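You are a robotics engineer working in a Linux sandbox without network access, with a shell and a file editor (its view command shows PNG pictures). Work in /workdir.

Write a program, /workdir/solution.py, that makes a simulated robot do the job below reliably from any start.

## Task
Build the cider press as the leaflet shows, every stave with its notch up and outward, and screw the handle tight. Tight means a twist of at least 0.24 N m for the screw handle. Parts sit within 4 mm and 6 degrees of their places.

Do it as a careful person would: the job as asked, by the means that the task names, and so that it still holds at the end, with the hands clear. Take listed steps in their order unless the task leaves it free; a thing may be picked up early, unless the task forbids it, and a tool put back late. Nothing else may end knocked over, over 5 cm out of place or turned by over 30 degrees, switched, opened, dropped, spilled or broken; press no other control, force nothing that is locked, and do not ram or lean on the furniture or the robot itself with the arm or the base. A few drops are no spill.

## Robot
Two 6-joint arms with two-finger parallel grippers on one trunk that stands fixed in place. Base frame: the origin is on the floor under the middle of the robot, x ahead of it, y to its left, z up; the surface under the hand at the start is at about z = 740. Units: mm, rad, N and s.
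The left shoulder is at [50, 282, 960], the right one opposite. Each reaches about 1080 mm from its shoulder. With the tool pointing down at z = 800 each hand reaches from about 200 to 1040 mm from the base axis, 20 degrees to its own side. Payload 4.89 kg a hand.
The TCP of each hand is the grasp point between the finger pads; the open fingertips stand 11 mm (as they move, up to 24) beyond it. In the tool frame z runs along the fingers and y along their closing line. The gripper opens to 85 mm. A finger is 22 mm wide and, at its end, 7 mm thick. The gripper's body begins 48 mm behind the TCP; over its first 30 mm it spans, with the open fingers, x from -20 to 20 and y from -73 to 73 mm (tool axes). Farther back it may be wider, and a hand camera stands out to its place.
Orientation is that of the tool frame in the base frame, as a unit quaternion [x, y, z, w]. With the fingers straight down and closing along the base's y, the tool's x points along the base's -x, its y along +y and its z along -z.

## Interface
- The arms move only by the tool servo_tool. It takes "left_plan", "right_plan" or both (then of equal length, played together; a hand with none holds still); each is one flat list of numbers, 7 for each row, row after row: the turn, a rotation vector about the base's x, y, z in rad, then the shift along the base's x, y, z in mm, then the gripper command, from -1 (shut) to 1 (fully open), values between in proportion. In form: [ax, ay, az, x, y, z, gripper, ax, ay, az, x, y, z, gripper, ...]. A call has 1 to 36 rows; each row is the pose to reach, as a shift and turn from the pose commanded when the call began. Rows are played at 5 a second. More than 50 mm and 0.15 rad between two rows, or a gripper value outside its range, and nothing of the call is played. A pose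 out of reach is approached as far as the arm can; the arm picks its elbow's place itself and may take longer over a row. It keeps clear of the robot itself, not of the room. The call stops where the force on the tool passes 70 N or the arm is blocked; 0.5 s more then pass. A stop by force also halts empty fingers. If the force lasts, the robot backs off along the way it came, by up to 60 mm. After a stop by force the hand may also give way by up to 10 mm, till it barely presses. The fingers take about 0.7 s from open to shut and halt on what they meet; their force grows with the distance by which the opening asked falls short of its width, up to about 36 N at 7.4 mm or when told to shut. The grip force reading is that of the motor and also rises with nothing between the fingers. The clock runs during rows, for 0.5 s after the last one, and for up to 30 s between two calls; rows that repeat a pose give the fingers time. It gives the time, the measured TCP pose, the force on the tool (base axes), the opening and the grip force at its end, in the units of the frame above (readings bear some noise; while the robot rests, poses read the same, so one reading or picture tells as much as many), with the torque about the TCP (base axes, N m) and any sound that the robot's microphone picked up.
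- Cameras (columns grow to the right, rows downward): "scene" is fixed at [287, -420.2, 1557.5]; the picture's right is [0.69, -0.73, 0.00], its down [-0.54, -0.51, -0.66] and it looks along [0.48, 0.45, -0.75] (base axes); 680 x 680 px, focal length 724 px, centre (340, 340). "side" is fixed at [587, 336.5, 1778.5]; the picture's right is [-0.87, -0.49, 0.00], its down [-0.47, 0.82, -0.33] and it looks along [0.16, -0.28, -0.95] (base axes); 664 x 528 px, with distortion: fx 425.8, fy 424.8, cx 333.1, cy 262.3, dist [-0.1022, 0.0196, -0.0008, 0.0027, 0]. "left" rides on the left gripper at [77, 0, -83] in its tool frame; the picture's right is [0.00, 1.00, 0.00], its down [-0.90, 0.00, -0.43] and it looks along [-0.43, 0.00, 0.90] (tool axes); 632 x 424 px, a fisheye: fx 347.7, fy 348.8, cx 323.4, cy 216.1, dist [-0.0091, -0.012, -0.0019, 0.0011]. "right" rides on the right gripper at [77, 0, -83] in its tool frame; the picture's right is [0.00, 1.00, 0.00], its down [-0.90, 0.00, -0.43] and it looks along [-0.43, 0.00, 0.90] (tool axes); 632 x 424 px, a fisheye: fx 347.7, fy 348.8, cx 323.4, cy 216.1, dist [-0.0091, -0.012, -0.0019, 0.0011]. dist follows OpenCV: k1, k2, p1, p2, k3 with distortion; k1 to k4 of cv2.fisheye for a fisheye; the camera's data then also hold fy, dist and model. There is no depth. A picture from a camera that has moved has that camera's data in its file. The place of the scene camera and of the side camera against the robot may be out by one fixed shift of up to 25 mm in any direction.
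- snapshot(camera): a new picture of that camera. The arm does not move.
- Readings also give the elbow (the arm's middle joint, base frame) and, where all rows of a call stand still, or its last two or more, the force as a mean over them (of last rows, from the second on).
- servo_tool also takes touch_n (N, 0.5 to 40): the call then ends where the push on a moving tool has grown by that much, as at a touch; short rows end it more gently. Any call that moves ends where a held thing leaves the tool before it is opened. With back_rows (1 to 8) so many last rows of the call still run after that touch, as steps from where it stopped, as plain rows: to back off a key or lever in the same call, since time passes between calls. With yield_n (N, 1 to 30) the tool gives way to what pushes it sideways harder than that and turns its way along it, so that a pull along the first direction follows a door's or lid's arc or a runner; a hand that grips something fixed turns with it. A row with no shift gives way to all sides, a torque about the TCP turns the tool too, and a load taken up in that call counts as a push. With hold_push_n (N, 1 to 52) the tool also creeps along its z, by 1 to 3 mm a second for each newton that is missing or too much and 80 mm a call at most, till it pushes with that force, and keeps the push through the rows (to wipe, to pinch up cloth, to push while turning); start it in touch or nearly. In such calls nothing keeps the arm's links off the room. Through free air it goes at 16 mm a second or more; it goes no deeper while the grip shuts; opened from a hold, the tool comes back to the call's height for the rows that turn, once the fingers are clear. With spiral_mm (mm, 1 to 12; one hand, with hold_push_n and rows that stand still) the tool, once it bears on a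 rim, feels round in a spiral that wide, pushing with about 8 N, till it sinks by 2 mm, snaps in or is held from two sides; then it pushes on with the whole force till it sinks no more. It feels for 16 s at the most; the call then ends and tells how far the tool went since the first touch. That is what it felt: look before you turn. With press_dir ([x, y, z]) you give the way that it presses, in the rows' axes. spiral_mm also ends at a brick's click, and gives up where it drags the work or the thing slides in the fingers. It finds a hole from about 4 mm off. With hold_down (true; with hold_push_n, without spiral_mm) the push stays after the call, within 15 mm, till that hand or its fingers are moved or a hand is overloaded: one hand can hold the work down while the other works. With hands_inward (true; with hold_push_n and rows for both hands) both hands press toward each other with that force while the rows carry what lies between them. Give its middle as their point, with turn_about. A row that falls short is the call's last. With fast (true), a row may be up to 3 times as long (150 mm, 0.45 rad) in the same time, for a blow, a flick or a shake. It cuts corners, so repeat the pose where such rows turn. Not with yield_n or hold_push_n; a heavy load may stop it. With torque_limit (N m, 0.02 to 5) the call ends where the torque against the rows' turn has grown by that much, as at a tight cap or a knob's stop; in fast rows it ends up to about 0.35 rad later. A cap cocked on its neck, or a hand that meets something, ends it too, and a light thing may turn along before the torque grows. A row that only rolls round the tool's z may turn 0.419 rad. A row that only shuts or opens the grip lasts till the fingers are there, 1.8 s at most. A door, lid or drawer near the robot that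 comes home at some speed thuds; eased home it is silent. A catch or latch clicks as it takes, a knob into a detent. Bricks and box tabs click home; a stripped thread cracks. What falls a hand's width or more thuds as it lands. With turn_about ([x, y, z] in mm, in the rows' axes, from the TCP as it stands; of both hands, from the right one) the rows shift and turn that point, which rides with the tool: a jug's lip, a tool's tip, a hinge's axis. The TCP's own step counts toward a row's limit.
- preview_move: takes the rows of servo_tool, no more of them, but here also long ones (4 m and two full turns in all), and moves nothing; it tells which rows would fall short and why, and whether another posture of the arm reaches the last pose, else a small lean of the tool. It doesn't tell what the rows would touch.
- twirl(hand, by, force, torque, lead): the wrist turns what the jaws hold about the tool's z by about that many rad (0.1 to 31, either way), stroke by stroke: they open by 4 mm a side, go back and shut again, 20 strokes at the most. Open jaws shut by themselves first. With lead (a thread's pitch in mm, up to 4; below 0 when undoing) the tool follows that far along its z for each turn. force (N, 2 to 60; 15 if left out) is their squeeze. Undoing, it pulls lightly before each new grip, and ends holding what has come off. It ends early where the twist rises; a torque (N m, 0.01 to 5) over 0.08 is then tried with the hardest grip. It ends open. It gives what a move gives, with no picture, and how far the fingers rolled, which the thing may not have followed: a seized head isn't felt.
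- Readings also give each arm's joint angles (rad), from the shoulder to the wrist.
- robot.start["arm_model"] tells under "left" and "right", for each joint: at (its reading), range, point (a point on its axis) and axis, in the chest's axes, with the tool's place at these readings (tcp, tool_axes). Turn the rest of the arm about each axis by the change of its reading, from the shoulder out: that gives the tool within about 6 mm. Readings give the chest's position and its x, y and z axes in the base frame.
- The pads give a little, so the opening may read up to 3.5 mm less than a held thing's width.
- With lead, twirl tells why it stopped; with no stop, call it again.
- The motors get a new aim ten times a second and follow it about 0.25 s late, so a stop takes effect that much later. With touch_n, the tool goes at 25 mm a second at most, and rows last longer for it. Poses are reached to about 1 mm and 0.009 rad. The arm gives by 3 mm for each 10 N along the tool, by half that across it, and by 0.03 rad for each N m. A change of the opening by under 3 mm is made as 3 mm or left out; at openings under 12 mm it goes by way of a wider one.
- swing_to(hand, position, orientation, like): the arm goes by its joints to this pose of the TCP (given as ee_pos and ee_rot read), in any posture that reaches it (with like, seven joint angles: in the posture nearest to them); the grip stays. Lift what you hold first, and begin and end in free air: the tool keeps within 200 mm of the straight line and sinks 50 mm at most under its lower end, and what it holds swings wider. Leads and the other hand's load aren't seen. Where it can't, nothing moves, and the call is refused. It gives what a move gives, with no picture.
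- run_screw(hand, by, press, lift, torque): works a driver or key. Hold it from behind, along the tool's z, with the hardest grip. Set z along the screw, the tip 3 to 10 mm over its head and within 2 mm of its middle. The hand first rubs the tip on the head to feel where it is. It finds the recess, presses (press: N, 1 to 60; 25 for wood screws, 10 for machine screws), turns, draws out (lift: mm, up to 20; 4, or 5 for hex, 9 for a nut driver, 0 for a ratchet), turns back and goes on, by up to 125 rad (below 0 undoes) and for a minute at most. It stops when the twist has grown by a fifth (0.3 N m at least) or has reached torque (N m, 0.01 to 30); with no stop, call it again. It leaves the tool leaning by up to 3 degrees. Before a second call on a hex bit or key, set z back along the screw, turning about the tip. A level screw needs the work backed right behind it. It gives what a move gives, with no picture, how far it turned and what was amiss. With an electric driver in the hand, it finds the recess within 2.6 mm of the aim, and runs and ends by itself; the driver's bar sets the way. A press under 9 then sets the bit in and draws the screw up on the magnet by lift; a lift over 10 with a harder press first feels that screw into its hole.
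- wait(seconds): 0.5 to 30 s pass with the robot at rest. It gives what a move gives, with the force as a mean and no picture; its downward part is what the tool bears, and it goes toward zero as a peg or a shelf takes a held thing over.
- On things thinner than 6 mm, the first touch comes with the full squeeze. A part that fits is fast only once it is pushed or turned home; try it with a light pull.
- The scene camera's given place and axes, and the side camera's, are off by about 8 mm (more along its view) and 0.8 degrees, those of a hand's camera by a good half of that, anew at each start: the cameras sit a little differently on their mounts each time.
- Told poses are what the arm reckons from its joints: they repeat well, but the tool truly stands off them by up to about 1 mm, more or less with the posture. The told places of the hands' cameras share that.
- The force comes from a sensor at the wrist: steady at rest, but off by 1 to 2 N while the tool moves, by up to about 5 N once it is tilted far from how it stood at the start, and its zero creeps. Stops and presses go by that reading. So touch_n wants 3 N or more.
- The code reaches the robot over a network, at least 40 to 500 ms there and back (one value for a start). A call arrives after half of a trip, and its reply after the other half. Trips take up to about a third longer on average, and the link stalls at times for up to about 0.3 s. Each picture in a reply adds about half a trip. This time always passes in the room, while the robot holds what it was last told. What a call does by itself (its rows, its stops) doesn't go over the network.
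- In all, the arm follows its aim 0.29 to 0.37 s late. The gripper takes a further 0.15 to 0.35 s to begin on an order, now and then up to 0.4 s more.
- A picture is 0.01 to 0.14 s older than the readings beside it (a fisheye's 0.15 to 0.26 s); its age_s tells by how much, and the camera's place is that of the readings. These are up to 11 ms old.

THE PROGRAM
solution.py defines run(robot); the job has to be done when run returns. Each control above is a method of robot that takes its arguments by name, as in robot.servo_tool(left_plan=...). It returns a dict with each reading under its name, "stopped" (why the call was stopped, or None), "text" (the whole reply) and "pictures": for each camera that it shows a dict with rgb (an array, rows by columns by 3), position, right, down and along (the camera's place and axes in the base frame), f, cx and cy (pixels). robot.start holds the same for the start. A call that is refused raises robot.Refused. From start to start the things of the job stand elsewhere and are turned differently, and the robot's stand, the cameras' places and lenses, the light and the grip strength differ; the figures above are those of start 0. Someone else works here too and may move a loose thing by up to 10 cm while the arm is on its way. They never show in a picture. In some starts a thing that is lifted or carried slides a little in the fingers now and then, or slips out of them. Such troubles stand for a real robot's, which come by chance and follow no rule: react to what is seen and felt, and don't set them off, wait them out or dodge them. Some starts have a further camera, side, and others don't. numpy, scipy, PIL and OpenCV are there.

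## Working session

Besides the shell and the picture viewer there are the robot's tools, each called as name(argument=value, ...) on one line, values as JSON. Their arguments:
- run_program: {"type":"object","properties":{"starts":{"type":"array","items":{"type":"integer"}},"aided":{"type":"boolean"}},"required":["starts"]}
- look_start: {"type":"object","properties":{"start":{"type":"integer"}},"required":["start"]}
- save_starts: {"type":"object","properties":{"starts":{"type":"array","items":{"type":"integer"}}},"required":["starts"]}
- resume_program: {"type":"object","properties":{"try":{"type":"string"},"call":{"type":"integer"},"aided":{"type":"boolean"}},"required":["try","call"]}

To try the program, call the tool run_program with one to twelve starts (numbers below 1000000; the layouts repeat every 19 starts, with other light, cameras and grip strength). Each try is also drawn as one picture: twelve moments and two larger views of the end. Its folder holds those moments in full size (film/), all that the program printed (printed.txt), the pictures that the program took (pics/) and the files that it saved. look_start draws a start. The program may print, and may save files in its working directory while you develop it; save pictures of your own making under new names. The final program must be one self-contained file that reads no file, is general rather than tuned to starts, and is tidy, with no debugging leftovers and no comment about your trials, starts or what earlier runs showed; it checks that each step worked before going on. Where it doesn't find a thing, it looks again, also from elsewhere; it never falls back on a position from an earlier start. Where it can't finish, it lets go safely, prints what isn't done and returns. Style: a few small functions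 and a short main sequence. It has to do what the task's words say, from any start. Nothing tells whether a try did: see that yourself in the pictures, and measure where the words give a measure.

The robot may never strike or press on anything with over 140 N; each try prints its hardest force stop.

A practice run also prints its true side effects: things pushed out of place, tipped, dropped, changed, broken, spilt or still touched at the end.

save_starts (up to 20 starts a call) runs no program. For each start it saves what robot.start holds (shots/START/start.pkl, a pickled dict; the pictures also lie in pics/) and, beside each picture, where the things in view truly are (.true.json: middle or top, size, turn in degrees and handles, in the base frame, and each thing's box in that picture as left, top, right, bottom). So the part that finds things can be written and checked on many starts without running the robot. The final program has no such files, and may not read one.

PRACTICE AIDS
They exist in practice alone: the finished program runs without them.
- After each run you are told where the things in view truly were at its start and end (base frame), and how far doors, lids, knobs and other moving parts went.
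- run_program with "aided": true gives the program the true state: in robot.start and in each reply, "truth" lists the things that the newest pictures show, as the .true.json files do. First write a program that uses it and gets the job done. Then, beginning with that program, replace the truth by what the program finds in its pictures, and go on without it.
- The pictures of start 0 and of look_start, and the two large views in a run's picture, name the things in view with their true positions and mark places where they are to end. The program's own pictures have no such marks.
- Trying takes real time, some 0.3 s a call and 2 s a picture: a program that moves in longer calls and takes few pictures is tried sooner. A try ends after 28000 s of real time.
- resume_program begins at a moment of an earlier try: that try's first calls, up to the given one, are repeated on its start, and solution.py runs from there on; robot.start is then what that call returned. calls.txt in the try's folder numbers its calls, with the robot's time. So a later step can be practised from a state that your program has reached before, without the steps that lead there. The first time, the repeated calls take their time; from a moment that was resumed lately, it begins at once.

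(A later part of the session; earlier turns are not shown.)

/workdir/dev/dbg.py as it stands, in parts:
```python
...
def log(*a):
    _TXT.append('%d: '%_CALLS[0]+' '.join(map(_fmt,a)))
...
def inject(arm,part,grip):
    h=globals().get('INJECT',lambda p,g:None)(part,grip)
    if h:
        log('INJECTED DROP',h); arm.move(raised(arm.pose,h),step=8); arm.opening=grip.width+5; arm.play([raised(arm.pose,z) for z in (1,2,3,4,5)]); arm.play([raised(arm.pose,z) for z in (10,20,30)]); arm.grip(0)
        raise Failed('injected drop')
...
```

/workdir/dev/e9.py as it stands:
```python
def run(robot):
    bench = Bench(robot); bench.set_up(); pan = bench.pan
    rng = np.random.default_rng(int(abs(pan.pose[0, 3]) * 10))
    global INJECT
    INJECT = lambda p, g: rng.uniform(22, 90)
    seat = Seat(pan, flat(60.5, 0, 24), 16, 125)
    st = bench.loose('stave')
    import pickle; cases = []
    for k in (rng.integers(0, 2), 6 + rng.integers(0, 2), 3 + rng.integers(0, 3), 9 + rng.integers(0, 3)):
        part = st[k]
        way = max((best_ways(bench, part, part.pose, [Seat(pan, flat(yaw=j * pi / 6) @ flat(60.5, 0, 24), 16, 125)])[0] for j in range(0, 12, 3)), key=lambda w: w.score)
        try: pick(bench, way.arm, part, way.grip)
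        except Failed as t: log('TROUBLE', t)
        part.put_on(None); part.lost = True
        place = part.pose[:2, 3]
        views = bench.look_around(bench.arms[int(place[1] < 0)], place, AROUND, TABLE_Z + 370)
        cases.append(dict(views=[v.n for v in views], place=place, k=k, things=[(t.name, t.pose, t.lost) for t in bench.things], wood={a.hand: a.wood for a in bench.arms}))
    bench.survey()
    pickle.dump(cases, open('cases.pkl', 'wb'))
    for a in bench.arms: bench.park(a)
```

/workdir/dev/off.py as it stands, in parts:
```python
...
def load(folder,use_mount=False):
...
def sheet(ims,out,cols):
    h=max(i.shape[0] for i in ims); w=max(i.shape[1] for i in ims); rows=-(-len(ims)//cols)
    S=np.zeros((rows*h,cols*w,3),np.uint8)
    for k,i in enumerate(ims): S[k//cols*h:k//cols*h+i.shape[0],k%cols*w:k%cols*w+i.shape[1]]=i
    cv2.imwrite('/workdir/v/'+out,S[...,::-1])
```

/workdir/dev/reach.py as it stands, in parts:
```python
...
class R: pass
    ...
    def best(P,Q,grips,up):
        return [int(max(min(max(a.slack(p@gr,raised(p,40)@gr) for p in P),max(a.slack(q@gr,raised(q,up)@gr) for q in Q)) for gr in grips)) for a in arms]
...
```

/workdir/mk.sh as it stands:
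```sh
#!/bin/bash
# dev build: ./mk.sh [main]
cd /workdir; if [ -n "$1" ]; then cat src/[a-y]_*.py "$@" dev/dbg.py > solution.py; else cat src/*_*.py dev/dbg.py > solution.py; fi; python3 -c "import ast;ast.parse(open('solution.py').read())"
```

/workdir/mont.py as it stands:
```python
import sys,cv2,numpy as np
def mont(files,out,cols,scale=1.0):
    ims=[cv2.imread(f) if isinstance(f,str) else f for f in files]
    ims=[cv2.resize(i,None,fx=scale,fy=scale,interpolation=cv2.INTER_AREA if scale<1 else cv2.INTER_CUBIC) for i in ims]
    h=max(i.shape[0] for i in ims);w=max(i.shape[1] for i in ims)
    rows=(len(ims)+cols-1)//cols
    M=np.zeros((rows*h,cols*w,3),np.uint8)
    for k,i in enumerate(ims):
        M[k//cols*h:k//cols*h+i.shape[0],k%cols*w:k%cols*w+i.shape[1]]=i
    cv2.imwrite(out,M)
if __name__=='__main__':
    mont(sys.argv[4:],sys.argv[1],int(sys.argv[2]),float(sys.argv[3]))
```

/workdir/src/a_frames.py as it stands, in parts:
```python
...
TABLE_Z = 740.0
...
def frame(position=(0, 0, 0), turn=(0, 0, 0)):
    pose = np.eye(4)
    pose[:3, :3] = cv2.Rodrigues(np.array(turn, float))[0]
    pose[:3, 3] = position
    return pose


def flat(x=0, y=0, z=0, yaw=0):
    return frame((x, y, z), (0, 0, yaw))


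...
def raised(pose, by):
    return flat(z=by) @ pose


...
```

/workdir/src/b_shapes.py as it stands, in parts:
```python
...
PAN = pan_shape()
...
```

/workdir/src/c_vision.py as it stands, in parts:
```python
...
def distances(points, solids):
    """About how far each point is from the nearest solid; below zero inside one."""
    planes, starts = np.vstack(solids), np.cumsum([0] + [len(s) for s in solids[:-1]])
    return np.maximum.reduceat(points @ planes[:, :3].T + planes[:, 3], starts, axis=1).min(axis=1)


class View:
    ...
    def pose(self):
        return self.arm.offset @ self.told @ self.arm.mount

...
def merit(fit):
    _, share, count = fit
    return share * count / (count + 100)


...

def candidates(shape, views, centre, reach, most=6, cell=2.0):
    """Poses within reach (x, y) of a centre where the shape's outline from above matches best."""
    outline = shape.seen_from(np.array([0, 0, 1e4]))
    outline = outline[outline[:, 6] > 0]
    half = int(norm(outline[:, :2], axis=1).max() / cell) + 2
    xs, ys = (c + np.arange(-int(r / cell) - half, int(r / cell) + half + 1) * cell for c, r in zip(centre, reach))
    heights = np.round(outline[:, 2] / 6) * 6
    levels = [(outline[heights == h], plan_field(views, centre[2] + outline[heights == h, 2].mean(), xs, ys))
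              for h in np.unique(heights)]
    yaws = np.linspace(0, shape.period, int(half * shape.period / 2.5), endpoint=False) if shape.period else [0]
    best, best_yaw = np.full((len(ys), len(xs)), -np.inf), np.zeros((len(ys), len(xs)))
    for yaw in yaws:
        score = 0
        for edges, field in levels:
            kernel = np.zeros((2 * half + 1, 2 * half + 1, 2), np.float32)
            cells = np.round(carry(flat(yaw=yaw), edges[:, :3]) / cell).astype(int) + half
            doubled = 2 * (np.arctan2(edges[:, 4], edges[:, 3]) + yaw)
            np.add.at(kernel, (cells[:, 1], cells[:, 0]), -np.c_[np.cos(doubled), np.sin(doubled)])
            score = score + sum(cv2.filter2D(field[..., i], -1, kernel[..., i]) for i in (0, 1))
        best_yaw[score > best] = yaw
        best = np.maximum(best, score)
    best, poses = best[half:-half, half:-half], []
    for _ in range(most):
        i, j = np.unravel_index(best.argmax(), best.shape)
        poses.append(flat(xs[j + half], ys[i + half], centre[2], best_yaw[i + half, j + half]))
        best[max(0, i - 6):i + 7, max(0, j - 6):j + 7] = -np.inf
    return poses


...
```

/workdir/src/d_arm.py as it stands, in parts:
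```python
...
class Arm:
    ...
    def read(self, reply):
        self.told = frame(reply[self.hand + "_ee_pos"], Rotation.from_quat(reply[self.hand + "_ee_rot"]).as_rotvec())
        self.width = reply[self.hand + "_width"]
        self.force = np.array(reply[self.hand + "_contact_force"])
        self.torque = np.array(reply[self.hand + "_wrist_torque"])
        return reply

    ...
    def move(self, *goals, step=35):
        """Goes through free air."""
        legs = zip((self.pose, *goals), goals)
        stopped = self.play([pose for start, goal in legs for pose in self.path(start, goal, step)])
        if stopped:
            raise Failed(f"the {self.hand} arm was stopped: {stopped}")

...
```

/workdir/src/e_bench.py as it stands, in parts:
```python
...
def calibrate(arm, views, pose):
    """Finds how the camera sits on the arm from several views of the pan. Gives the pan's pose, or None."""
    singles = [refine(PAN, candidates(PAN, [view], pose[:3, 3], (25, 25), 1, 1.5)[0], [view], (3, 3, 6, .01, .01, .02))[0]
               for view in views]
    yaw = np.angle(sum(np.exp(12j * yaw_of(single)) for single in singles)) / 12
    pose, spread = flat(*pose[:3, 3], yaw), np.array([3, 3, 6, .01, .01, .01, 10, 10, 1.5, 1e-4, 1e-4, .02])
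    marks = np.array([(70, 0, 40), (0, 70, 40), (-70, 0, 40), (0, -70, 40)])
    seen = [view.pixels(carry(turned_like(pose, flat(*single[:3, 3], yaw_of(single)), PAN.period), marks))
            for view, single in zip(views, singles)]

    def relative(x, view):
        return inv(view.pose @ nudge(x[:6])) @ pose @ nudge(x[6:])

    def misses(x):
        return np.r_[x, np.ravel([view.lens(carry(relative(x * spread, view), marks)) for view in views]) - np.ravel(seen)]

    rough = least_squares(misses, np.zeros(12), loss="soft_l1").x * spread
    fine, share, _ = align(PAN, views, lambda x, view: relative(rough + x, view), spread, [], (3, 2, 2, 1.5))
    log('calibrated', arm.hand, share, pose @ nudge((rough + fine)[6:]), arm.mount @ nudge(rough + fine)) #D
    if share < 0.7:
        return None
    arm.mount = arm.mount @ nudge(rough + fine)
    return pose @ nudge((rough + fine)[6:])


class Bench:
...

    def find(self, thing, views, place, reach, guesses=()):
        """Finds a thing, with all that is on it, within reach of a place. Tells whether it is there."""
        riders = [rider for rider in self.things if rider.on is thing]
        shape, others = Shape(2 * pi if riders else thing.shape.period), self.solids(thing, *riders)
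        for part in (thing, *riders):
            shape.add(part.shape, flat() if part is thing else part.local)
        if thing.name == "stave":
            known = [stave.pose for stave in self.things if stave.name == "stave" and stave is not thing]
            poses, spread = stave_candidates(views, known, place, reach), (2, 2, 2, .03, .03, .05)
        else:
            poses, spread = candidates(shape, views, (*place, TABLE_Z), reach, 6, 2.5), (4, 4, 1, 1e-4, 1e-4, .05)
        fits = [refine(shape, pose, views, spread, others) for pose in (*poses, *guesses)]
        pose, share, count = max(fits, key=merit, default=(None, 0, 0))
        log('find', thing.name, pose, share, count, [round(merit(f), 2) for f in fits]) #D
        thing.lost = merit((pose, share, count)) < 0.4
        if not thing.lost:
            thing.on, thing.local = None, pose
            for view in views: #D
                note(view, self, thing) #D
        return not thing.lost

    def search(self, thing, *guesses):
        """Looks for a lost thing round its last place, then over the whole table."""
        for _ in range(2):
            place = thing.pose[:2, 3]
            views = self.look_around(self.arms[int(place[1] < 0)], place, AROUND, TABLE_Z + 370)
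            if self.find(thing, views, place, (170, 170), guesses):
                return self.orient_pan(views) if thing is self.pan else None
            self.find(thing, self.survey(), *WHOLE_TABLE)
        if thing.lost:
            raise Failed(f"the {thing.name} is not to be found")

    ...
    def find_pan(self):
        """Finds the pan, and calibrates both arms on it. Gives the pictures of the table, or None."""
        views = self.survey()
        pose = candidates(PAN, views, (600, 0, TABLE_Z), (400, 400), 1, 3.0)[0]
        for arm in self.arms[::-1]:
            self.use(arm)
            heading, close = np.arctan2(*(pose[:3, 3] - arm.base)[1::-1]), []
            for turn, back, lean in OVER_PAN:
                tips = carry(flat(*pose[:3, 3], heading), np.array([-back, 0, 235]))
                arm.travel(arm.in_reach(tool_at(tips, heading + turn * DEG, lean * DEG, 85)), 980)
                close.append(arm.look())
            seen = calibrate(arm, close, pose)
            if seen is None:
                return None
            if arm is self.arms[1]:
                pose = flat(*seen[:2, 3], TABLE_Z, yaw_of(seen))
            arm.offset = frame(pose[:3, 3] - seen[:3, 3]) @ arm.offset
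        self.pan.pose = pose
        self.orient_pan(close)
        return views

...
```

run_program(starts=[38,28,39,32])

```text
start 38: the program ran to its end; ended at 340 s after 165 calls; force stops 0; side effects: none; picture: runs/016_start38/film.png
truly, at the start (base frame, mm): cider press pan middle [752.0, 99.0, 840.0], turned -85.0 degrees; basket stave middle [878.0, 444.0, 806.0], turned 165.0 degrees; basket stave middle [869.0, 408.0, 806.0], turned 165.0 degrees; basket stave middle [859.0, 371.0, 806.0], turned 165.0 degrees; basket stave middle [849.0, 334.0, 806.0], turned 165.0 degrees; basket stave middle [840.0, 297.0, 806.0], turned 165.0 degrees; basket stave middle [830.0, 260.0, 806.0], turned 165.0 degrees; basket stave middle [834.0, -132.0, 806.0], turned -179.0 degrees; basket stave middle [834.0, -170.0, 806.0], turned -179.0 degrees; basket stave middle [835.0, -208.0, 806.0], turned -179.0 degrees; basket stave middle [835.0, -246.0, 806.0], turned -179.0 degrees; basket stave middle [835.0, -284.0, 806.0], turned -179.0 degrees; basket stave middle [836.0, -322.0, 806.0], turned -179.0 degrees; basket hoop middle [680.0, 374.0, 750.0], turned 100.0 degrees; pressing plate middle [714.0, -131.0, 792.0], turned -87.0 degrees; pressing block middle [688.0, -355.0, 754.0], turned 21.0 degrees
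truly, at the end (base frame, mm): cider press pan middle [752.0, 99.0, 840.0], turned -85.0 degrees; basket stave middle [878.0, 444.0, 806.0], turned 165.0 degrees; basket stave middle [869.0, 408.0, 806.0], turned 165.0 degrees; basket stave middle [859.0, 371.0, 806.0], turned 165.0 degrees; basket stave middle [849.0, 334.0, 806.0], turned 165.0 degrees; basket stave middle [840.0, 298.0, 806.0], turned 165.0 degrees; basket stave middle [830.0, 260.0, 806.0], turned 165.0 degrees; basket stave middle [834.0, -132.0, 806.0], turned 179.0 degrees; basket stave middle [834.0, -170.0, 806.0], turned -179.0 degrees; basket stave middle [835.0, -208.0, 806.0], turned -179.0 degrees; basket stave middle [835.0, -246.0, 806.0], turned -179.0 degrees; basket stave middle [835.0, -284.0, 806.0], turned -179.0 degrees; basket stave middle [836.0, -322.0, 806.0], turned -179.0 degrees; basket hoop middle [680.0, 374.0, 750.0], turned 100.0 degrees; pressing plate middle [714.0, -131.0, 792.0], turned -87.0 degrees; pressing block middle [688.0, -355.0, 754.0], turned 21.0 degrees

start 28: the program ran to its end; ended at 398 s after 165 calls; force stops 0; side effects: none; picture: runs/016_start28/film.png
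truly, at the start (base frame, mm): cider press pan middle [829.0, 88.0, 840.0], turned 176.0 degrees; basket stave middle [917.0, 438.0, 806.0], turned 155.0 degrees; basket stave middle [901.0, 404.0, 806.0], turned 155.0 degrees; basket stave middle [885.0, 369.0, 806.0], turned 155.0 degrees; basket stave middle [869.0, 335.0, 806.0], turned 155.0 degrees; basket stave middle [853.0, 300.0, 806.0], turned 155.0 degrees; basket stave middle [838.0, 266.0, 806.0], turned 155.0 degrees; basket stave middle [830.0, -93.0, 806.0], turned -177.0 degrees; basket stave middle [831.0, -131.0, 806.0], turned -177.0 degrees; basket stave middle [833.0, -169.0, 806.0], turned -177.0 degrees; basket stave middle [835.0, -207.0, 806.0], turned -177.0 degrees; basket stave middle [837.0, -245.0, 806.0], turned -177.0 degrees; basket stave middle [839.0, -282.0, 806.0], turned -177.0 degrees; basket hoop middle [649.0, 447.0, 750.0], turned -92.0 degrees; pressing plate middle [712.0, -112.0, 792.0], turned -95.0 degrees; pressing block middle [719.0, -296.0, 754.0], turned 56.0 degrees
truly, at the end (base frame, mm): cider press pan middle [829.0, 88.0, 840.0], turned 176.0 degrees; basket stave middle [917.0, 438.0, 806.0], turned 155.0 degrees; basket stave middle [900.0, 405.0, 806.0], turned 155.0 degrees; basket stave middle [885.0, 369.0, 806.0], turned 155.0 degrees; basket stave middle [869.0, 335.0, 806.0], turned 155.0 degrees; basket stave middle [853.0, 300.0, 806.0], turned 155.0 degrees; basket stave middle [838.0, 266.0, 806.0], turned 155.0 degrees; basket stave middle [830.0, -93.0, 806.0], turned -177.0 degrees; basket stave middle [832.0, -131.0, 806.0], turned -180.0 degrees; basket stave middle [833.0, -169.0, 806.0], turned -177.0 degrees; basket stave middle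 [835.0, -207.0, 806.0], turned -177.0 degrees; basket stave middle [836.0, -245.0, 806.0], turned -176.0 degrees; basket stave middle [839.0, -282.0, 806.0], turned -177.0 degrees; basket hoop middle [649.0, 447.0, 750.0], turned -92.0 degrees; pressing plate middle [712.0, -112.0, 792.0], turned -95.0 degrees; pressing block middle [719.0, -296.0, 754.0], turned 56.0 degrees

start 39: the program ran to its end; ended at 310 s after 165 calls; force stops 0; side effects: none; picture: runs/016_start39/film.png
truly, at the start (base frame, mm): cider press pan middle [475.0, 180.0, 840.0], turned -80.0 degrees; basket stave middle [560.0, 532.0, 806.0], turned -177.0 degrees; basket stave middle [562.0, 494.0, 806.0], turned -177.0 degrees; basket stave middle [564.0, 456.0, 806.0], turned -177.0 degrees; basket stave middle [566.0, 418.0, 806.0], turned -177.0 degrees; basket stave middle [568.0, 380.0, 806.0], turned -177.0 degrees; basket stave middle [569.0, 342.0, 806.0], turned -177.0 degrees; basket stave middle [590.0, -53.0, 806.0], turned 179.0 degrees; basket stave middle [589.0, -91.0, 806.0], turned 179.0 degrees; basket stave middle [589.0, -129.0, 806.0], turned 179.0 degrees; basket stave middle [588.0, -167.0, 806.0], turned 179.0 degrees; basket stave middle [587.0, -205.0, 806.0], turned 179.0 degrees; basket stave middle [586.0, -243.0, 806.0], turned 179.0 degrees; basket hoop middle [391.0, 421.0, 750.0], turned 11.0 degrees; pressing plate middle [476.0, -62.0, 792.0], turned -172.0 degrees; pressing block middle [792.0, -174.0, 754.0], turned -67.0 degrees
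truly, at the end (base frame, mm): cider press pan middle [475.0, 180.0, 840.0], turned -80.0 degrees; basket stave middle [560.0, 531.0, 806.0], turned -177.0 degrees; basket stave middle [562.0, 494.0, 806.0], turned -177.0 degrees; basket stave middle [564.0, 456.0, 806.0], turned -177.0 degrees; basket stave middle [566.0, 418.0, 806.0], turned -177.0 degrees; basket stave middle [567.0, 379.0, 806.0], turned -177.0 degrees; basket stave middle [569.0, 342.0, 806.0], turned -177.0 degrees; basket stave middle [590.0, -53.0, 806.0], turned 179.0 degrees; basket stave middle [589.0, -91.0, 806.0], turned 179.0 degrees; basket stave middle [589.0, -129.0, 806.0], turned 179.0 degrees; basket stave middle [588.0, -167.0, 806.0], turned 179.0 degrees; basket stave middle [587.0, -205.0, 806.0], turned 179.0 degrees; basket stave middle [586.0, -243.0, 806.0], turned 179.0 degrees; basket hoop middle [391.0, 421.0, 750.0], turned 11.0 degrees; pressing plate middle [476.0, -62.0, 792.0], turned -172.0 degrees; pressing block middle [792.0, -174.0, 754.0], turned -67.0 degrees

start 32: the program ran to its end; ended at 289 s after 154 calls; force stops 0; side effects: none; picture: runs/016_start32/film.png
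truly, at the start (base frame, mm): cider press pan middle [593.0, 55.0, 840.0], turned -91.0 degrees; basket stave middle [692.0, 464.0, 806.0], turned -170.0 degrees; basket stave middle [699.0, 427.0, 806.0], turned -170.0 degrees; basket stave middle [706.0, 389.0, 806.0], turned -170.0 degrees; basket stave middle [713.0, 352.0, 806.0], turned -170.0 degrees; basket stave middle [720.0, 314.0, 806.0], turned -170.0 degrees; basket stave middle [727.0, 277.0, 806.0], turned -170.0 degrees; basket stave middle [774.0, -77.0, 806.0], turned 178.0 degrees; basket stave middle [772.0, -115.0, 806.0], turned 178.0 degrees; basket stave middle [771.0, -153.0, 806.0], turned 178.0 degrees; basket stave middle [770.0, -191.0, 806.0], turned 178.0 degrees; basket stave middle [769.0, -229.0, 806.0], turned 178.0 degrees; basket stave middle [768.0, -267.0, 806.0], turned 178.0 degrees; basket hoop middle [502.0, 320.0, 750.0], turned -22.0 degrees; pressing plate middle [537.0, -152.0, 792.0], turned 98.0 degrees; pressing block middle [710.0, -392.0, 754.0], turned 63.0 degrees
truly, at the end (base frame, mm): cider press pan middle [593.0, 55.0, 840.0], turned -91.0 degrees; basket stave middle [692.0, 464.0, 806.0], turned -170.0 degrees; basket stave middle [648.0, 417.0, 762.0], turned 10.0 degrees; basket stave middle [706.0, 389.0, 806.0], turned -170.0 degrees; basket stave middle [713.0, 352.0, 806.0], turned -170.0 degrees; basket stave middle [720.0, 314.0, 806.0], turned -170.0 degrees; basket stave middle [727.0, 278.0, 806.0], turned -170.0 degrees; basket stave middle [774.0, -77.0, 806.0], turned 178.0 degrees; basket stave middle [772.0, -115.0, 806.0], turned 178.0 degrees; basket stave middle [771.0, -153.0, 806.0], turned 178.0 degrees; basket stave middle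 [770.0, -191.0, 806.0], turned 178.0 degrees; basket stave middle [769.0, -229.0, 806.0], turned 178.0 degrees; basket stave middle [768.0, -267.0, 806.0], turned 178.0 degrees; basket hoop middle [502.0, 320.0, 750.0], turned -22.0 degrees; pressing plate middle [537.0, -152.0, 792.0], turned 98.0 degrees; pressing block middle [710.0, -392.0, 754.0], turned 63.0 degrees
```

```bash
cd /workdir && for s in 38 28 39 32; do echo "-- $s"; grep -v "^[0-9]*:   see\|down\|shut" runs/016_start$s/log.txt | cut -c1-150; done; grep -h "see" runs/016_start*/log.txt | awk '{print $3,$(NF-1),$NF}' | sort | awk '{a[$1]=a[$1]" "$2"/"$3} END{for(k in a)print k,a[k]}'
```

```text
-- 38
32: calibrated right 0.88 [764.4 100.0 739.8|0.0 0.0 4.8] [76.4 4.3 -74.0|-19.6 -19.8 88.4]
45: calibrated left 0.90 [764.1 100.2 739.2|0.0 -0.0 4.4] [80.1 0.3 -81.1|-20.1 -20.4 88.8]
45: spout (0.01 0.02 0.02 0.01 0.01 0.00 0.00 0.00 0.00 0.23 0.00 0.01)
45: find rack [854.1 350.6 740.2|0.0 0.0 165.0] 0.78 2221 [np.float64(0.75), np.float64(0.67), np.float64(0.63), np.float64(0.62), np.float64(0.65), n
45: find rack [832.3 -228.1 741.0|-0.0 -0.0 -179.5] 0.69 3253 [0.0, np.float64(0.67), np.float64(0.43), np.float64(0.62), np.float64(0.45), np.float64
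45: find hoop [679.6 372.8 741.3|-0.0 0.0 99.4] 0.73 1602 [np.float64(0.68), np.float64(0.33), np.float64(0.3), np.float64(0.35), np.float64(0.2), np.
45: find plate [712.6 -131.8 740.5|0.0 -0.0 0.0] 0.75 1432 [np.float64(0.7), np.float64(0.21), np.float64(0.24), np.float64(0.22), np.float64(0.25), n
45: find block [686.7 -355.3 740.2|-0.0 0.0 21.3] 0.78 609 [np.float64(0.67), np.float64(0.21), np.float64(0.45), np.float64(0.42), np.float64(0.27), 
45: find handle [606.8 -257.8 740.7|0.0 0.0 170.1] 0.69 818 [np.float64(0.62), np.float64(0.32), np.float64(0.33), np.float64(0.28), np.float64(0.29),
45: find washer [613.0 -79.9 739.8|-0.0 0.0 0.0] 0.89 533 [np.float64(0.75), np.float64(0.3), np.float64(0.16), np.float64(0.26), np.float64(0.12), np
53: INJECTED DROP 42.53
57: TROUBLE injected drop
78: INJECTED DROP 80.00
82: TROUBLE injected drop
103: INJECTED DROP 35.80
107: TROUBLE injected drop
128: INJECTED DROP 23.59
132: TROUBLE injected drop
-- 28
32: calibrated right 0.93 [827.8 75.7 739.5|0.0 -0.0 -3.9] [77.0 0.1 -82.4|-20.2 -19.9 88.1]
45: calibrated left 0.93 [828.0 75.5 739.5|0.0 -0.0 -3.9] [73.1 5.3 -85.5|-19.8 -19.4 87.9]
45: spout (0.00 0.01 0.01 0.01 0.01 0.00 0.23 0.00 0.00 0.00 0.00 0.00)
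45: find rack [834.3 -187.3 738.4|-0.0 -0.0 -177.1] 0.81 2783 [np.float64(0.78), np.float64(0.7), np.float64(0.66), np.float64(0.77), np.float64(0.55)
45: find rack [875.9 352.2 740.9|0.0 -0.0 155.4] 0.81 2018 [0.0, np.float64(0.32), np.float64(0.16), np.float64(0.77), np.float64(0.09), np.float64(0.
45: find hoop [647.6 447.4 741.5|0.0 0.0 88.4] 0.71 1276 [np.float64(0.65), np.float64(0.29), np.float64(0.27), np.float64(0.37), np.float64(0.2), np.
45: find plate [712.2 -111.5 739.5|0.0 0.0 0.0] 0.86 1399 [np.float64(0.81), np.float64(0.22), np.float64(0.2), np.float64(0.19), np.float64(0.22), np
45: find block [719.1 -296.5 738.4|-0.0 -0.0 56.0] 0.90 578 [np.float64(0.77), np.float64(0.22), np.float64(0.24), np.float64(0.45), np.float64(0.45),
45: find handle [588.7 -157.7 738.8|0.0 0.0 106.3] 0.80 798 [np.float64(0.71), np.float64(0.25), np.float64(0.24), np.float64(0.32), np.float64(0.24),
45: find washer [644.5 125.5 739.7|0.0 0.0 0.0] 0.90 530 [np.float64(0.76), np.float64(0.23), np.float64(0.31), np.float64(0.13), np.float64(0.24), np
54: INJECTED DROP 53.40
58: TROUBLE injected drop
79: INJECTED DROP 82.49
83: TROUBLE injected drop
104: INJECTED DROP 54.14
108: TROUBLE injected drop
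129: INJECTED DROP 61.89
133: TROUBLE injected drop
-- 39
32: calibrated right 0.92 [488.0 182.5 740.4|0.0 0.0 9.8] [76.9 -6.6 -85.6|-20.1 -19.5 88.2]
45: calibrated left 0.91 [487.3 182.4 739.7|-0.0 0.0 9.9] [74.9 0.7 -83.4|-20.1 -19.5 88.7]
45: spout (0.01 0.01 0.01 0.01 0.01 0.00 0.00 0.00 0.00 0.22 0.01 0.00)
45: find rack [565.1 436.3 741.3|-0.0 0.0 -177.2] 0.79 1894 [np.float64(0.75), np.float64(0.74), np.float64(0.57), np.float64(0.59), np.float64(0.65),
45: find rack [588.8 -148.2 738.3|-0.0 -0.0 178.7] 0.76 4118 [0.0, np.float64(0.74), np.float64(0.27), np.float64(0.02), np.float64(0.65), np.float64(
45: find hoop [391.6 420.6 740.9|0.0 -0.0 11.2] 0.72 968 [np.float64(0.65), np.float64(0.28), np.float64(0.19), np.float64(0.29), np.float64(0.35), np
45: find plate [475.9 -61.9 739.4|0.0 0.0 0.0] 0.87 1187 [np.float64(0.8), np.float64(0.1), np.float64(0.16), np.float64(0.22), np.float64(0.24), np.f
45: find block [792.4 -173.0 737.8|0.0 -0.0 112.7] 0.86 441 [np.float64(0.7), np.float64(0.29), np.float64(0.39), np.float64(0.31), np.float64(0.3), n
45: find handle [317.3 -20.4 738.9|0.0 0.0 112.0] 0.81 381 [np.float64(0.64), np.float64(0.22), np.float64(0.22), np.float64(0.22), np.float64(0.26), 
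45: find washer [504.8 -189.5 738.6|-0.0 0.0 -0.0] 0.88 478 [np.float64(0.72), np.float64(0.19), np.float64(0.16), np.float64(0.2), np.float64(0.16), 
53: INJECTED DROP 42.48
57: TROUBLE injected drop
78: INJECTED DROP 43.56
82: TROUBLE injected drop
103: INJECTED DROP 53.02
107: TROUBLE injected drop
128: INJECTED DROP 42.30
132: TROUBLE injected drop
-- 32
32: calibrated right 0.95 [605.7 54.1 740.2|0.0 -0.0 -1.0] [75.6 -0.5 -89.7|-20.1 -20.0 87.9]
45: calibrated left 0.92 [605.7 54.3 740.1|0.0 0.0 -1.8] [75.7 -0.5 -87.4|-20.7 -19.8 89.0]
45: spout (0.00 0.01 0.00 0.01 0.01 0.02 0.00 0.00 0.00 0.14 0.00 0.00)
45: find rack [709.9 369.0 738.9|-0.0 -0.0 -170.3] 0.63 2231 [np.float64(0.61), np.float64(0.51), np.float64(0.52), np.float64(0.49), np.float64(0.52)
45: find rack [709.4 368.9 740.5|0.0 -0.0 -170.7] 0.57 1288 [np.float64(0.53), np.float64(0.51), np.float64(0.4), np.float64(0.49), np.float64(0.38), 
45: find hoop [501.7 318.2 742.0|0.0 -0.0 158.0] 0.67 1863 [np.float64(0.64), np.float64(0.36), np.float64(0.34), np.float64(0.33), np.float64(0.2), n
45: find plate [535.2 -152.3 741.1|0.0 0.0 0.0] 0.65 1498 [np.float64(0.61), np.float64(0.29), np.float64(0.27), np.float64(0.22), np.float64(0.19), n
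45: find block [709.3 -392.6 739.7|-0.0 -0.0 63.5] 0.65 403 [np.float64(0.52), np.float64(0.21), np.float64(0.33), np.float64(0.31), np.float64(0.34),
45: find handle [563.1 -387.1 740.7|-0.0 0.0 112.6] 0.65 398 [np.float64(0.52), np.float64(0.22), np.float64(0.19), np.float64(0.21), np.float64(0.25)
45: find washer [402.6 -39.3 740.4|0.0 0.0 0.0] 0.84 408 [np.float64(0.67), np.float64(0.24), np.float64(0.2), np.float64(0.33), np.float64(0.1), np.f
53: INJECTED DROP 87.99
57: TROUBLE injected drop
73: TROUBLE the stave is not where it was
94: INJECTED DROP 55.95
98: TROUBLE injected drop
118: INJECTED DROP 32.06
122: TROUBLE injected drop
stave  0.00/0 0.00/0 0.00/0 0.00/0 0.42/80 0.65/86 0.66/118 0.68/65 0.71/78 0.73/78 0.77/86 0.78/64 0.78/73 0.79/75 0.80/82 0.80/82 0.81/67 0.81/75 0.82/66 0.82/68 0.82/84 0.83/78 0.84/111 0.84/77 0.85/109 0.85/85 0.86/72 0.88/119 0.89/87 0.92/64 0.95/75
rack  0.00/0 0.00/0 0.00/0 0.00/7 0.62/81 0.68/164 0.69/83 0.73/180 0.74/58 0.75/120 0.77/57 0.77/81 0.80/180 0.80/80 0.81/170 0.81/58 0.82/57 0.83/126 0.83/180 0.83/180 0.85/144 0.85/172 0.85/27 0.85/81 0.85/81 0.86/157 0.87/178 0.87/79 0.88/81 0.89/57 0.89/82
```

```bash
cd /workdir && python3 - <<'EOF'
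p='/workdir/src/c_vision.py'; s=open(p).read()
s=s.replace('''def candidates(shape, views, centre, reach, most=6, cell=2.0):
    """Poses within reach (x, y) of a centre where the shape's outline from above matches best."""''','''def candidates(shape, views, centre, reach, cell):
    """Yields poses within reach (x, y) of a centre where the shape's outline from above matches, the best first."""''')
s=s.replace('''    best, poses = best[half:-half, half:-half], []
    for _ in range(most):
        i, j = np.unravel_index(best.argmax(), best.shape)
        poses.append(flat(xs[j + half], ys[i + half], centre[2], best_yaw[i + half, j + half]))
        best[max(0, i - 6):i + 7, max(0, j - 6):j + 7] = -np.inf
    return poses
''','''    best = best[half:-half, half:-half]
    while best.max() > -np.inf:
        i, j = np.unravel_index(best.argmax(), best.shape)
        yield flat(xs[j + half], ys[i + half], centre[2], best_yaw[i + half, j + half])
        best[max(0, i - 6):i + 7, max(0, j - 6):j + 7] = -np.inf
''')
open(p,'w').write(s)
p='/workdir/src/e_bench.py'; s=open(p).read()
s=s.replace("candidates(PAN, [view], pose[:3, 3], (25, 25), 1, 1.5)[0]","next(candidates(PAN, [view], pose[:3, 3], (25, 25), 1.5))")
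s=s.replace("candidates(PAN, views, (600, 0, TABLE_Z), (400, 400), 1, 3.0)[0]","next(candidates(PAN, views, (600, 0, TABLE_Z), (400, 400), 3))")
s=s.replace('''            poses, spread = candidates(shape, views, (*place, TABLE_Z), reach, 6, 2.5), (4, 4, 1, 1e-4, 1e-4, .05)
''','''            poses = candidates(shape, views, (*place, TABLE_Z), reach, 2.5)
            poses = (pose for pose in poses if not others or distances(raised(pose, 5)[None, :3, 3], others) > 0)
            poses, spread = itertools.islice(poses, 6), (4, 4, 1, 1e-4, 1e-4, .05)
''')
s=s.replace("[round(merit(f), 2) for f in fits]","np.array(sorted(merit(f) for f in fits)[::-1][:4])")
s=s.replace('''    def find(self, thing, views, place, reach, guesses=()):''','''    def find(self, thing, views, place, reach, guesses=(), needed=0.4):''').replace("merit((pose, share, count)) < 0.4","merit((pose, share, count)) < needed")
s=s.replace('''        for _ in range(2):
            place = thing.pose[:2, 3]''','''        for needed in (0.55, 0.4):
            place = thing.pose[:2, 3]''').replace("(170, 170), guesses):","(170, 170), guesses, needed):")
open(p,'w').write(s)
p='/workdir/dev/dbg.py'; s=open(p).read()
s=s.replace("log('INJECTED DROP',h); arm.move(raised(arm.pose,h),step=8);","log('INJECTED DROP',np.array(h)); side=frame(part.pose[:3,:3]@[h[1],h[2],0]); arm.move(raised(arm.pose,h[0]),side@raised(arm.pose,h[0]),step=8);")
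open(p,'w').write(s)
EOF
sed -i 's/INJECT = lambda p, g: rng.uniform(22, 90)/INJECT = lambda p, g: (rng.uniform(25, 90), rng.choice([-1, 1]) * rng.uniform(3, 20), rng.uniform(-10, 10))/' dev/e9.py; ./mk.sh dev/e9.py
```

```text
(no output)
```

run_program(starts=[38,29,30,32,33,35])

```text
start 38: the program ran to its end; ended at 345 s after 165 calls; force stops 0; side effects: none; picture: runs/017_start38/film.png
truly, at the start (base frame, mm): cider press pan middle [752.0, 99.0, 840.0], turned -85.0 degrees; basket stave middle [878.0, 444.0, 806.0], turned 165.0 degrees; basket stave middle [869.0, 408.0, 806.0], turned 165.0 degrees; basket stave middle [859.0, 371.0, 806.0], turned 165.0 degrees; basket stave middle [849.0, 334.0, 806.0], turned 165.0 degrees; basket stave middle [840.0, 297.0, 806.0], turned 165.0 degrees; basket stave middle [830.0, 260.0, 806.0], turned 165.0 degrees; basket stave middle [834.0, -132.0, 806.0], turned -179.0 degrees; basket stave middle [834.0, -170.0, 806.0], turned -179.0 degrees; basket stave middle [835.0, -208.0, 806.0], turned -179.0 degrees; basket stave middle [835.0, -246.0, 806.0], turned -179.0 degrees; basket stave middle [835.0, -284.0, 806.0], turned -179.0 degrees; basket stave middle [836.0, -322.0, 806.0], turned -179.0 degrees; basket hoop middle [680.0, 374.0, 750.0], turned 100.0 degrees; pressing plate middle [714.0, -131.0, 792.0], turned -87.0 degrees; pressing block middle [688.0, -355.0, 754.0], turned 21.0 degrees
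truly, at the end (base frame, mm): cider press pan middle [752.0, 99.0, 840.0], turned -85.0 degrees; basket stave middle [878.0, 444.0, 806.0], turned 165.0 degrees; basket stave middle [926.0, 409.0, 764.0], turned -15.0 degrees; basket stave middle [859.0, 371.0, 806.0], turned 165.0 degrees; basket stave middle [849.0, 334.0, 806.0], turned 165.0 degrees; basket stave middle [840.0, 297.0, 806.0], turned 165.0 degrees; basket stave middle [905.0, 239.0, 752.0], turned -15.0 degrees; basket stave middle [834.0, -132.0, 806.0], turned -179.0 degrees; basket stave middle [893.0, -149.0, 763.0], turned 1.0 degrees; basket stave middle [835.0, -208.0, 806.0], turned -179.0 degrees; basket stave middle [846.0, -249.0, 826.0], turned -180.0 degrees; basket stave middle [835.0, -284.0, 806.0], turned -179.0 degrees; basket stave middle [836.0, -322.0, 806.0], turned -179.0 degrees; basket hoop middle [680.0, 374.0, 750.0], turned 100.0 degrees; pressing plate middle [714.0, -131.0, 792.0], turned -87.0 degrees; pressing block middle [688.0, -355.0, 754.0], turned 21.0 degrees

start 29: the program ran to its end; ended at 309 s after 165 calls; force stops 0; side effects: none; picture: runs/017_start29/film.png
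truly, at the start (base frame, mm): cider press pan middle [368.0, 135.0, 840.0], turned -85.0 degrees; basket stave middle [569.0, 483.0, 806.0], turned 174.0 degrees; basket stave middle [565.0, 445.0, 806.0], turned 174.0 degrees; basket stave middle [561.0, 407.0, 806.0], turned 174.0 degrees; basket stave middle [558.0, 369.0, 806.0], turned 174.0 degrees; basket stave middle [554.0, 332.0, 806.0], turned 174.0 degrees; basket stave middle [550.0, 294.0, 806.0], turned 174.0 degrees; basket stave middle [597.0, -71.0, 806.0], turned 161.0 degrees; basket stave middle [585.0, -107.0, 806.0], turned 161.0 degrees; basket stave middle [573.0, -143.0, 806.0], turned 161.0 degrees; basket stave middle [561.0, -179.0, 806.0], turned 161.0 degrees; basket stave middle [548.0, -215.0, 806.0], turned 161.0 degrees; basket stave middle [536.0, -251.0, 806.0], turned 161.0 degrees; basket hoop middle [373.0, 423.0, 750.0], turned -48.0 degrees; pressing plate middle [394.0, -194.0, 792.0], turned 55.0 degrees; pressing block middle [569.0, 38.0, 754.0], turned 107.0 degrees
truly, at the end (base frame, mm): cider press pan middle [368.0, 135.0, 840.0], turned -85.0 degrees; basket stave middle [556.0, 488.0, 826.0], turned 175.0 degrees; basket stave middle [565.0, 445.0, 806.0], turned 174.0 degrees; basket stave middle [561.0, 407.0, 806.0], turned 174.0 degrees; basket stave middle [558.0, 369.0, 806.0], turned 174.0 degrees; basket stave middle [608.0, 327.0, 764.0], turned -5.0 degrees; basket stave middle [550.0, 294.0, 806.0], turned 174.0 degrees; basket stave middle [597.0, -71.0, 806.0], turned 161.0 degrees; basket stave middle [522.0, -127.0, 764.0], turned 161.0 degrees; basket stave middle [573.0, -143.0, 806.0], turned 161.0 degrees; basket stave middle [561.0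, -179.0, 806.0], turned 161.0 degrees; basket stave middle [536.0, -207.0, 826.0], turned 161.0 degrees; basket stave middle [536.0, -251.0, 806.0], turned 161.0 degrees; basket hoop middle [373.0, 423.0, 750.0], turned -48.0 degrees; pressing plate middle [394.0, -194.0, 792.0], turned 55.0 degrees; pressing block middle [569.0, 38.0, 754.0], turned 107.0 degrees

start 30: the program ran to its end; ended at 315 s after 165 calls; force stops 0; side effects: none; picture: runs/017_start30/film.png
truly, at the start (base frame, mm): cider press pan middle [689.0, 108.0, 840.0], turned 175.0 degrees; basket stave middle [633.0, 470.0, 806.0], turned -169.0 degrees; basket stave middle [640.0, 433.0, 806.0], turned -169.0 degrees; basket stave middle [647.0, 396.0, 806.0], turned -169.0 degrees; basket stave middle [654.0, 358.0, 806.0], turned -169.0 degrees; basket stave middle [661.0, 321.0, 806.0], turned -169.0 degrees; basket stave middle [668.0, 284.0, 806.0], turned -169.0 degrees; basket stave middle [763.0, -76.0, 806.0], turned -180.0 degrees; basket stave middle [763.0, -114.0, 806.0], turned -180.0 degrees; basket stave middle [763.0, -152.0, 806.0], turned -180.0 degrees; basket stave middle [764.0, -190.0, 806.0], turned -180.0 degrees; basket stave middle [764.0, -228.0, 806.0], turned -180.0 degrees; basket stave middle [764.0, -266.0, 806.0], turned -180.0 degrees; basket hoop middle [458.0, 367.0, 750.0], turned 127.0 degrees; pressing plate middle [550.0, -115.0, 792.0], turned -91.0 degrees; pressing block middle [480.0, 110.0, 754.0], turned 18.0 degrees
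truly, at the end (base frame, mm): cider press pan middle [689.0, 108.0, 840.0], turned 175.0 degrees; basket stave middle [633.0, 470.0, 806.0], turned -169.0 degrees; basket stave middle [698.0, 431.0, 764.0], turned 11.0 degrees; basket stave middle [647.0, 396.0, 806.0], turned -169.0 degrees; basket stave middle [654.0, 358.0, 806.0], turned -169.0 degrees; basket stave middle [661.0, 321.0, 806.0], turned -169.0 degrees; basket stave middle [653.0, 275.0, 826.0], turned -170.0 degrees; basket stave middle [711.0, -8.0, 746.0], turned -2.0 degrees; basket stave middle [763.0, -114.0, 806.0], turned -180.0 degrees; basket stave middle [763.0, -152.0, 806.0], turned -180.0 degrees; basket stave middle [773.0, -191.0, 826.0], turned -180.0 degrees; basket stave middle [764.0, -228.0, 806.0], turned -180.0 degrees; basket stave middle [764.0, -266.0, 806.0], turned -180.0 degrees; basket hoop middle [458.0, 367.0, 750.0], turned 127.0 degrees; pressing plate middle [550.0, -115.0, 792.0], turned -91.0 degrees; pressing block middle [480.0, 110.0, 754.0], turned 18.0 degrees

start 32: the program ran to its end; ended at 317 s after 165 calls; force stops 0; side effects: none; picture: runs/017_start32/film.png
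truly, at the start (base frame, mm): cider press pan middle [593.0, 55.0, 840.0], turned -91.0 degrees; basket stave middle [692.0, 464.0, 806.0], turned -170.0 degrees; basket stave middle [699.0, 427.0, 806.0], turned -170.0 degrees; basket stave middle [706.0, 389.0, 806.0], turned -170.0 degrees; basket stave middle [713.0, 352.0, 806.0], turned -170.0 degrees; basket stave middle [720.0, 314.0, 806.0], turned -170.0 degrees; basket stave middle [727.0, 277.0, 806.0], turned -170.0 degrees; basket stave middle [774.0, -77.0, 806.0], turned 178.0 degrees; basket stave middle [772.0, -115.0, 806.0], turned 178.0 degrees; basket stave middle [771.0, -153.0, 806.0], turned 178.0 degrees; basket stave middle [770.0, -191.0, 806.0], turned 178.0 degrees; basket stave middle [769.0, -229.0, 806.0], turned 178.0 degrees; basket stave middle [768.0, -267.0, 806.0], turned 178.0 degrees; basket hoop middle [502.0, 320.0, 750.0], turned -22.0 degrees; pressing plate middle [537.0, -152.0, 792.0], turned 98.0 degrees; pressing block middle [710.0, -392.0, 754.0], turned 63.0 degrees
truly, at the end (base frame, mm): cider press pan middle [593.0, 55.0, 840.0], turned -91.0 degrees; basket stave middle [755.0, 456.0, 763.0], turned 10.0 degrees; basket stave middle [699.0, 427.0, 806.0], turned -170.0 degrees; basket stave middle [706.0, 389.0, 806.0], turned -170.0 degrees; basket stave middle [794.0, 364.0, 752.0], turned 10.0 degrees; basket stave middle [720.0, 314.0, 806.0], turned -170.0 degrees; basket stave middle [727.0, 277.0, 806.0], turned -170.0 degrees; basket stave middle [774.0, -77.0, 806.0], turned 178.0 degrees; basket stave middle [717.0, -137.0, 769.0], turned 114.0 degrees; basket stave middle [771.0, -153.0, 806.0], turned 178.0 degrees; basket stave middle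 [770.0, -191.0, 806.0], turned 178.0 degrees; basket stave middle [756.0, -235.0, 826.0], turned 178.0 degrees; basket stave middle [768.0, -267.0, 806.0], turned 178.0 degrees; basket hoop middle [502.0, 320.0, 750.0], turned -22.0 degrees; pressing plate middle [537.0, -152.0, 792.0], turned 98.0 degrees; pressing block middle [710.0, -392.0, 754.0], turned 63.0 degrees

start 33: the program ran to its end; ended at 334 s after 165 calls; force stops 0; side effects: none; picture: runs/017_start33/film.png
truly, at the start (base frame, mm): cider press pan middle [580.0, 79.0, 840.0], turned -85.0 degrees; basket stave middle [755.0, 446.0, 806.0], turned 154.0 degrees; basket stave middle [739.0, 412.0, 806.0], turned 154.0 degrees; basket stave middle [722.0, 378.0, 806.0], turned 154.0 degrees; basket stave middle [705.0, 344.0, 806.0], turned 154.0 degrees; basket stave middle [688.0, 310.0, 806.0], turned 154.0 degrees; basket stave middle [671.0, 276.0, 806.0], turned 154.0 degrees; basket stave middle [775.0, -82.0, 806.0], turned 166.0 degrees; basket stave middle [766.0, -119.0, 806.0], turned 166.0 degrees; basket stave middle [756.0, -156.0, 806.0], turned 166.0 degrees; basket stave middle [747.0, -193.0, 806.0], turned 166.0 degrees; basket stave middle [738.0, -230.0, 806.0], turned 166.0 degrees; basket stave middle [729.0, -267.0, 806.0], turned 166.0 degrees; basket hoop middle [502.0, 351.0, 750.0], turned 116.0 degrees; pressing plate middle [595.0, -127.0, 792.0], turned -94.0 degrees; pressing block middle [550.0, -314.0, 754.0], turned 7.0 degrees
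truly, at the end (base frame, mm): cider press pan middle [580.0, 79.0, 840.0], turned -85.0 degrees; basket stave middle [802.0, 423.0, 765.0], turned -26.0 degrees; basket stave middle [739.0, 412.0, 806.0], turned 154.0 degrees; basket stave middle [722.0, 378.0, 806.0], turned 154.0 degrees; basket stave middle [705.0, 344.0, 806.0], turned 154.0 degrees; basket stave middle [762.0, 275.0, 752.0], turned -27.0 degrees; basket stave middle [671.0, 276.0, 806.0], turned 154.0 degrees; basket stave middle [715.0, -103.0, 764.0], turned 166.0 degrees; basket stave middle [766.0, -119.0, 806.0], turned 166.0 degrees; basket stave middle [756.0, -156.0, 806.0], turned 166.0 degrees; basket stave middle [747.0, -193.0, 806.0], turned 166.0 degrees; basket stave middle [738.0, -230.0, 806.0], turned 166.0 degrees; basket stave middle [800.0, -307.0, 752.0], turned -14.0 degrees; basket hoop middle [502.0, 351.0, 750.0], turned 116.0 degrees; pressing plate middle [595.0, -127.0, 792.0], turned -94.0 degrees; pressing block middle [550.0, -314.0, 754.0], turned 7.0 degrees

start 35: the program ran to its end; ended at 342 s after 165 calls; force stops 0; side effects: none; picture: runs/017_start35/film.png
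truly, at the start (base frame, mm): cider press pan middle [547.0, 31.0, 840.0], turned 90.0 degrees; basket stave middle [622.0, 423.0, 806.0], turned -178.0 degrees; basket stave middle [624.0, 385.0, 806.0], turned -178.0 degrees; basket stave middle [625.0, 347.0, 806.0], turned -178.0 degrees; basket stave middle [627.0, 309.0, 806.0], turned -178.0 degrees; basket stave middle [628.0, 271.0, 806.0], turned -178.0 degrees; basket stave middle [630.0, 233.0, 806.0], turned -178.0 degrees; basket stave middle [684.0, -198.0, 806.0], turned -172.0 degrees; basket stave middle [690.0, -236.0, 806.0], turned -172.0 degrees; basket stave middle [695.0, -274.0, 806.0], turned -172.0 degrees; basket stave middle [701.0, -311.0, 806.0], turned -172.0 degrees; basket stave middle [706.0, -349.0, 806.0], turned -172.0 degrees; basket stave middle [711.0, -386.0, 806.0], turned -172.0 degrees; basket hoop middle [449.0, 308.0, 750.0], turned 140.0 degrees; pressing plate middle [563.0, -233.0, 792.0], turned 2.0 degrees; pressing block middle [574.0, -411.0, 754.0], turned 170.0 degrees
truly, at the end (base frame, mm): cider press pan middle [547.0, 31.0, 840.0], turned 90.0 degrees; basket stave middle [622.0, 423.0, 806.0], turned -178.0 degrees; basket stave middle [677.0, 387.0, 765.0], turned 2.0 degrees; basket stave middle [625.0, 347.0, 806.0], turned -178.0 degrees; basket stave middle [627.0, 309.0, 806.0], turned -178.0 degrees; basket stave middle [610.0, 272.0, 826.0], turned -178.0 degrees; basket stave middle [630.0, 233.0, 806.0], turned -178.0 degrees; basket stave middle [697.0, -188.0, 826.0], turned -172.0 degrees; basket stave middle [690.0, -236.0, 806.0], turned -172.0 degrees; basket stave middle [695.0, -274.0, 806.0], turned -172.0 degrees; basket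 stave middle [701.0, -311.0, 806.0], turned -172.0 degrees; basket stave middle [631.0, -363.0, 751.0], turned 8.0 degrees; basket stave middle [711.0, -386.0, 806.0], turned -172.0 degrees; basket hoop middle [449.0, 308.0, 750.0], turned 140.0 degrees; pressing plate middle [563.0, -233.0, 792.0], turned 2.0 degrees; pressing block middle [574.0, -411.0, 754.0], turned 170.0 degrees
```

```bash
cd /workdir && cat > dev/fal.py <<'EOF'
exec(open('/workdir/dev/off.py').read())
def cases(pat='017*'):
    for run in sorted(glob.glob('/workdir/runs/'+pat)):
        V,arms=load(run,True); C=pickle.load(open(run+'/cases.pkl','rb'))
        for h in arms: arms[h].wood=C[0]['wood'][h]
        yield run,V,C
if __name__=='__main__' and len(sys.argv)==1:
    ims=[]
    for run,V,C in list(cases())[::2]:
        for j,v in enumerate([V[n] for n in C[3]['views']]):
            ims.append(cv2.resize(v.rgb,None,fx=.62,fy=.62,interpolation=cv2.INTER_AREA))
    sheet(ims,'a.png',4)
EOF
python3 dev/fal.py
```

```text
(no output)
```

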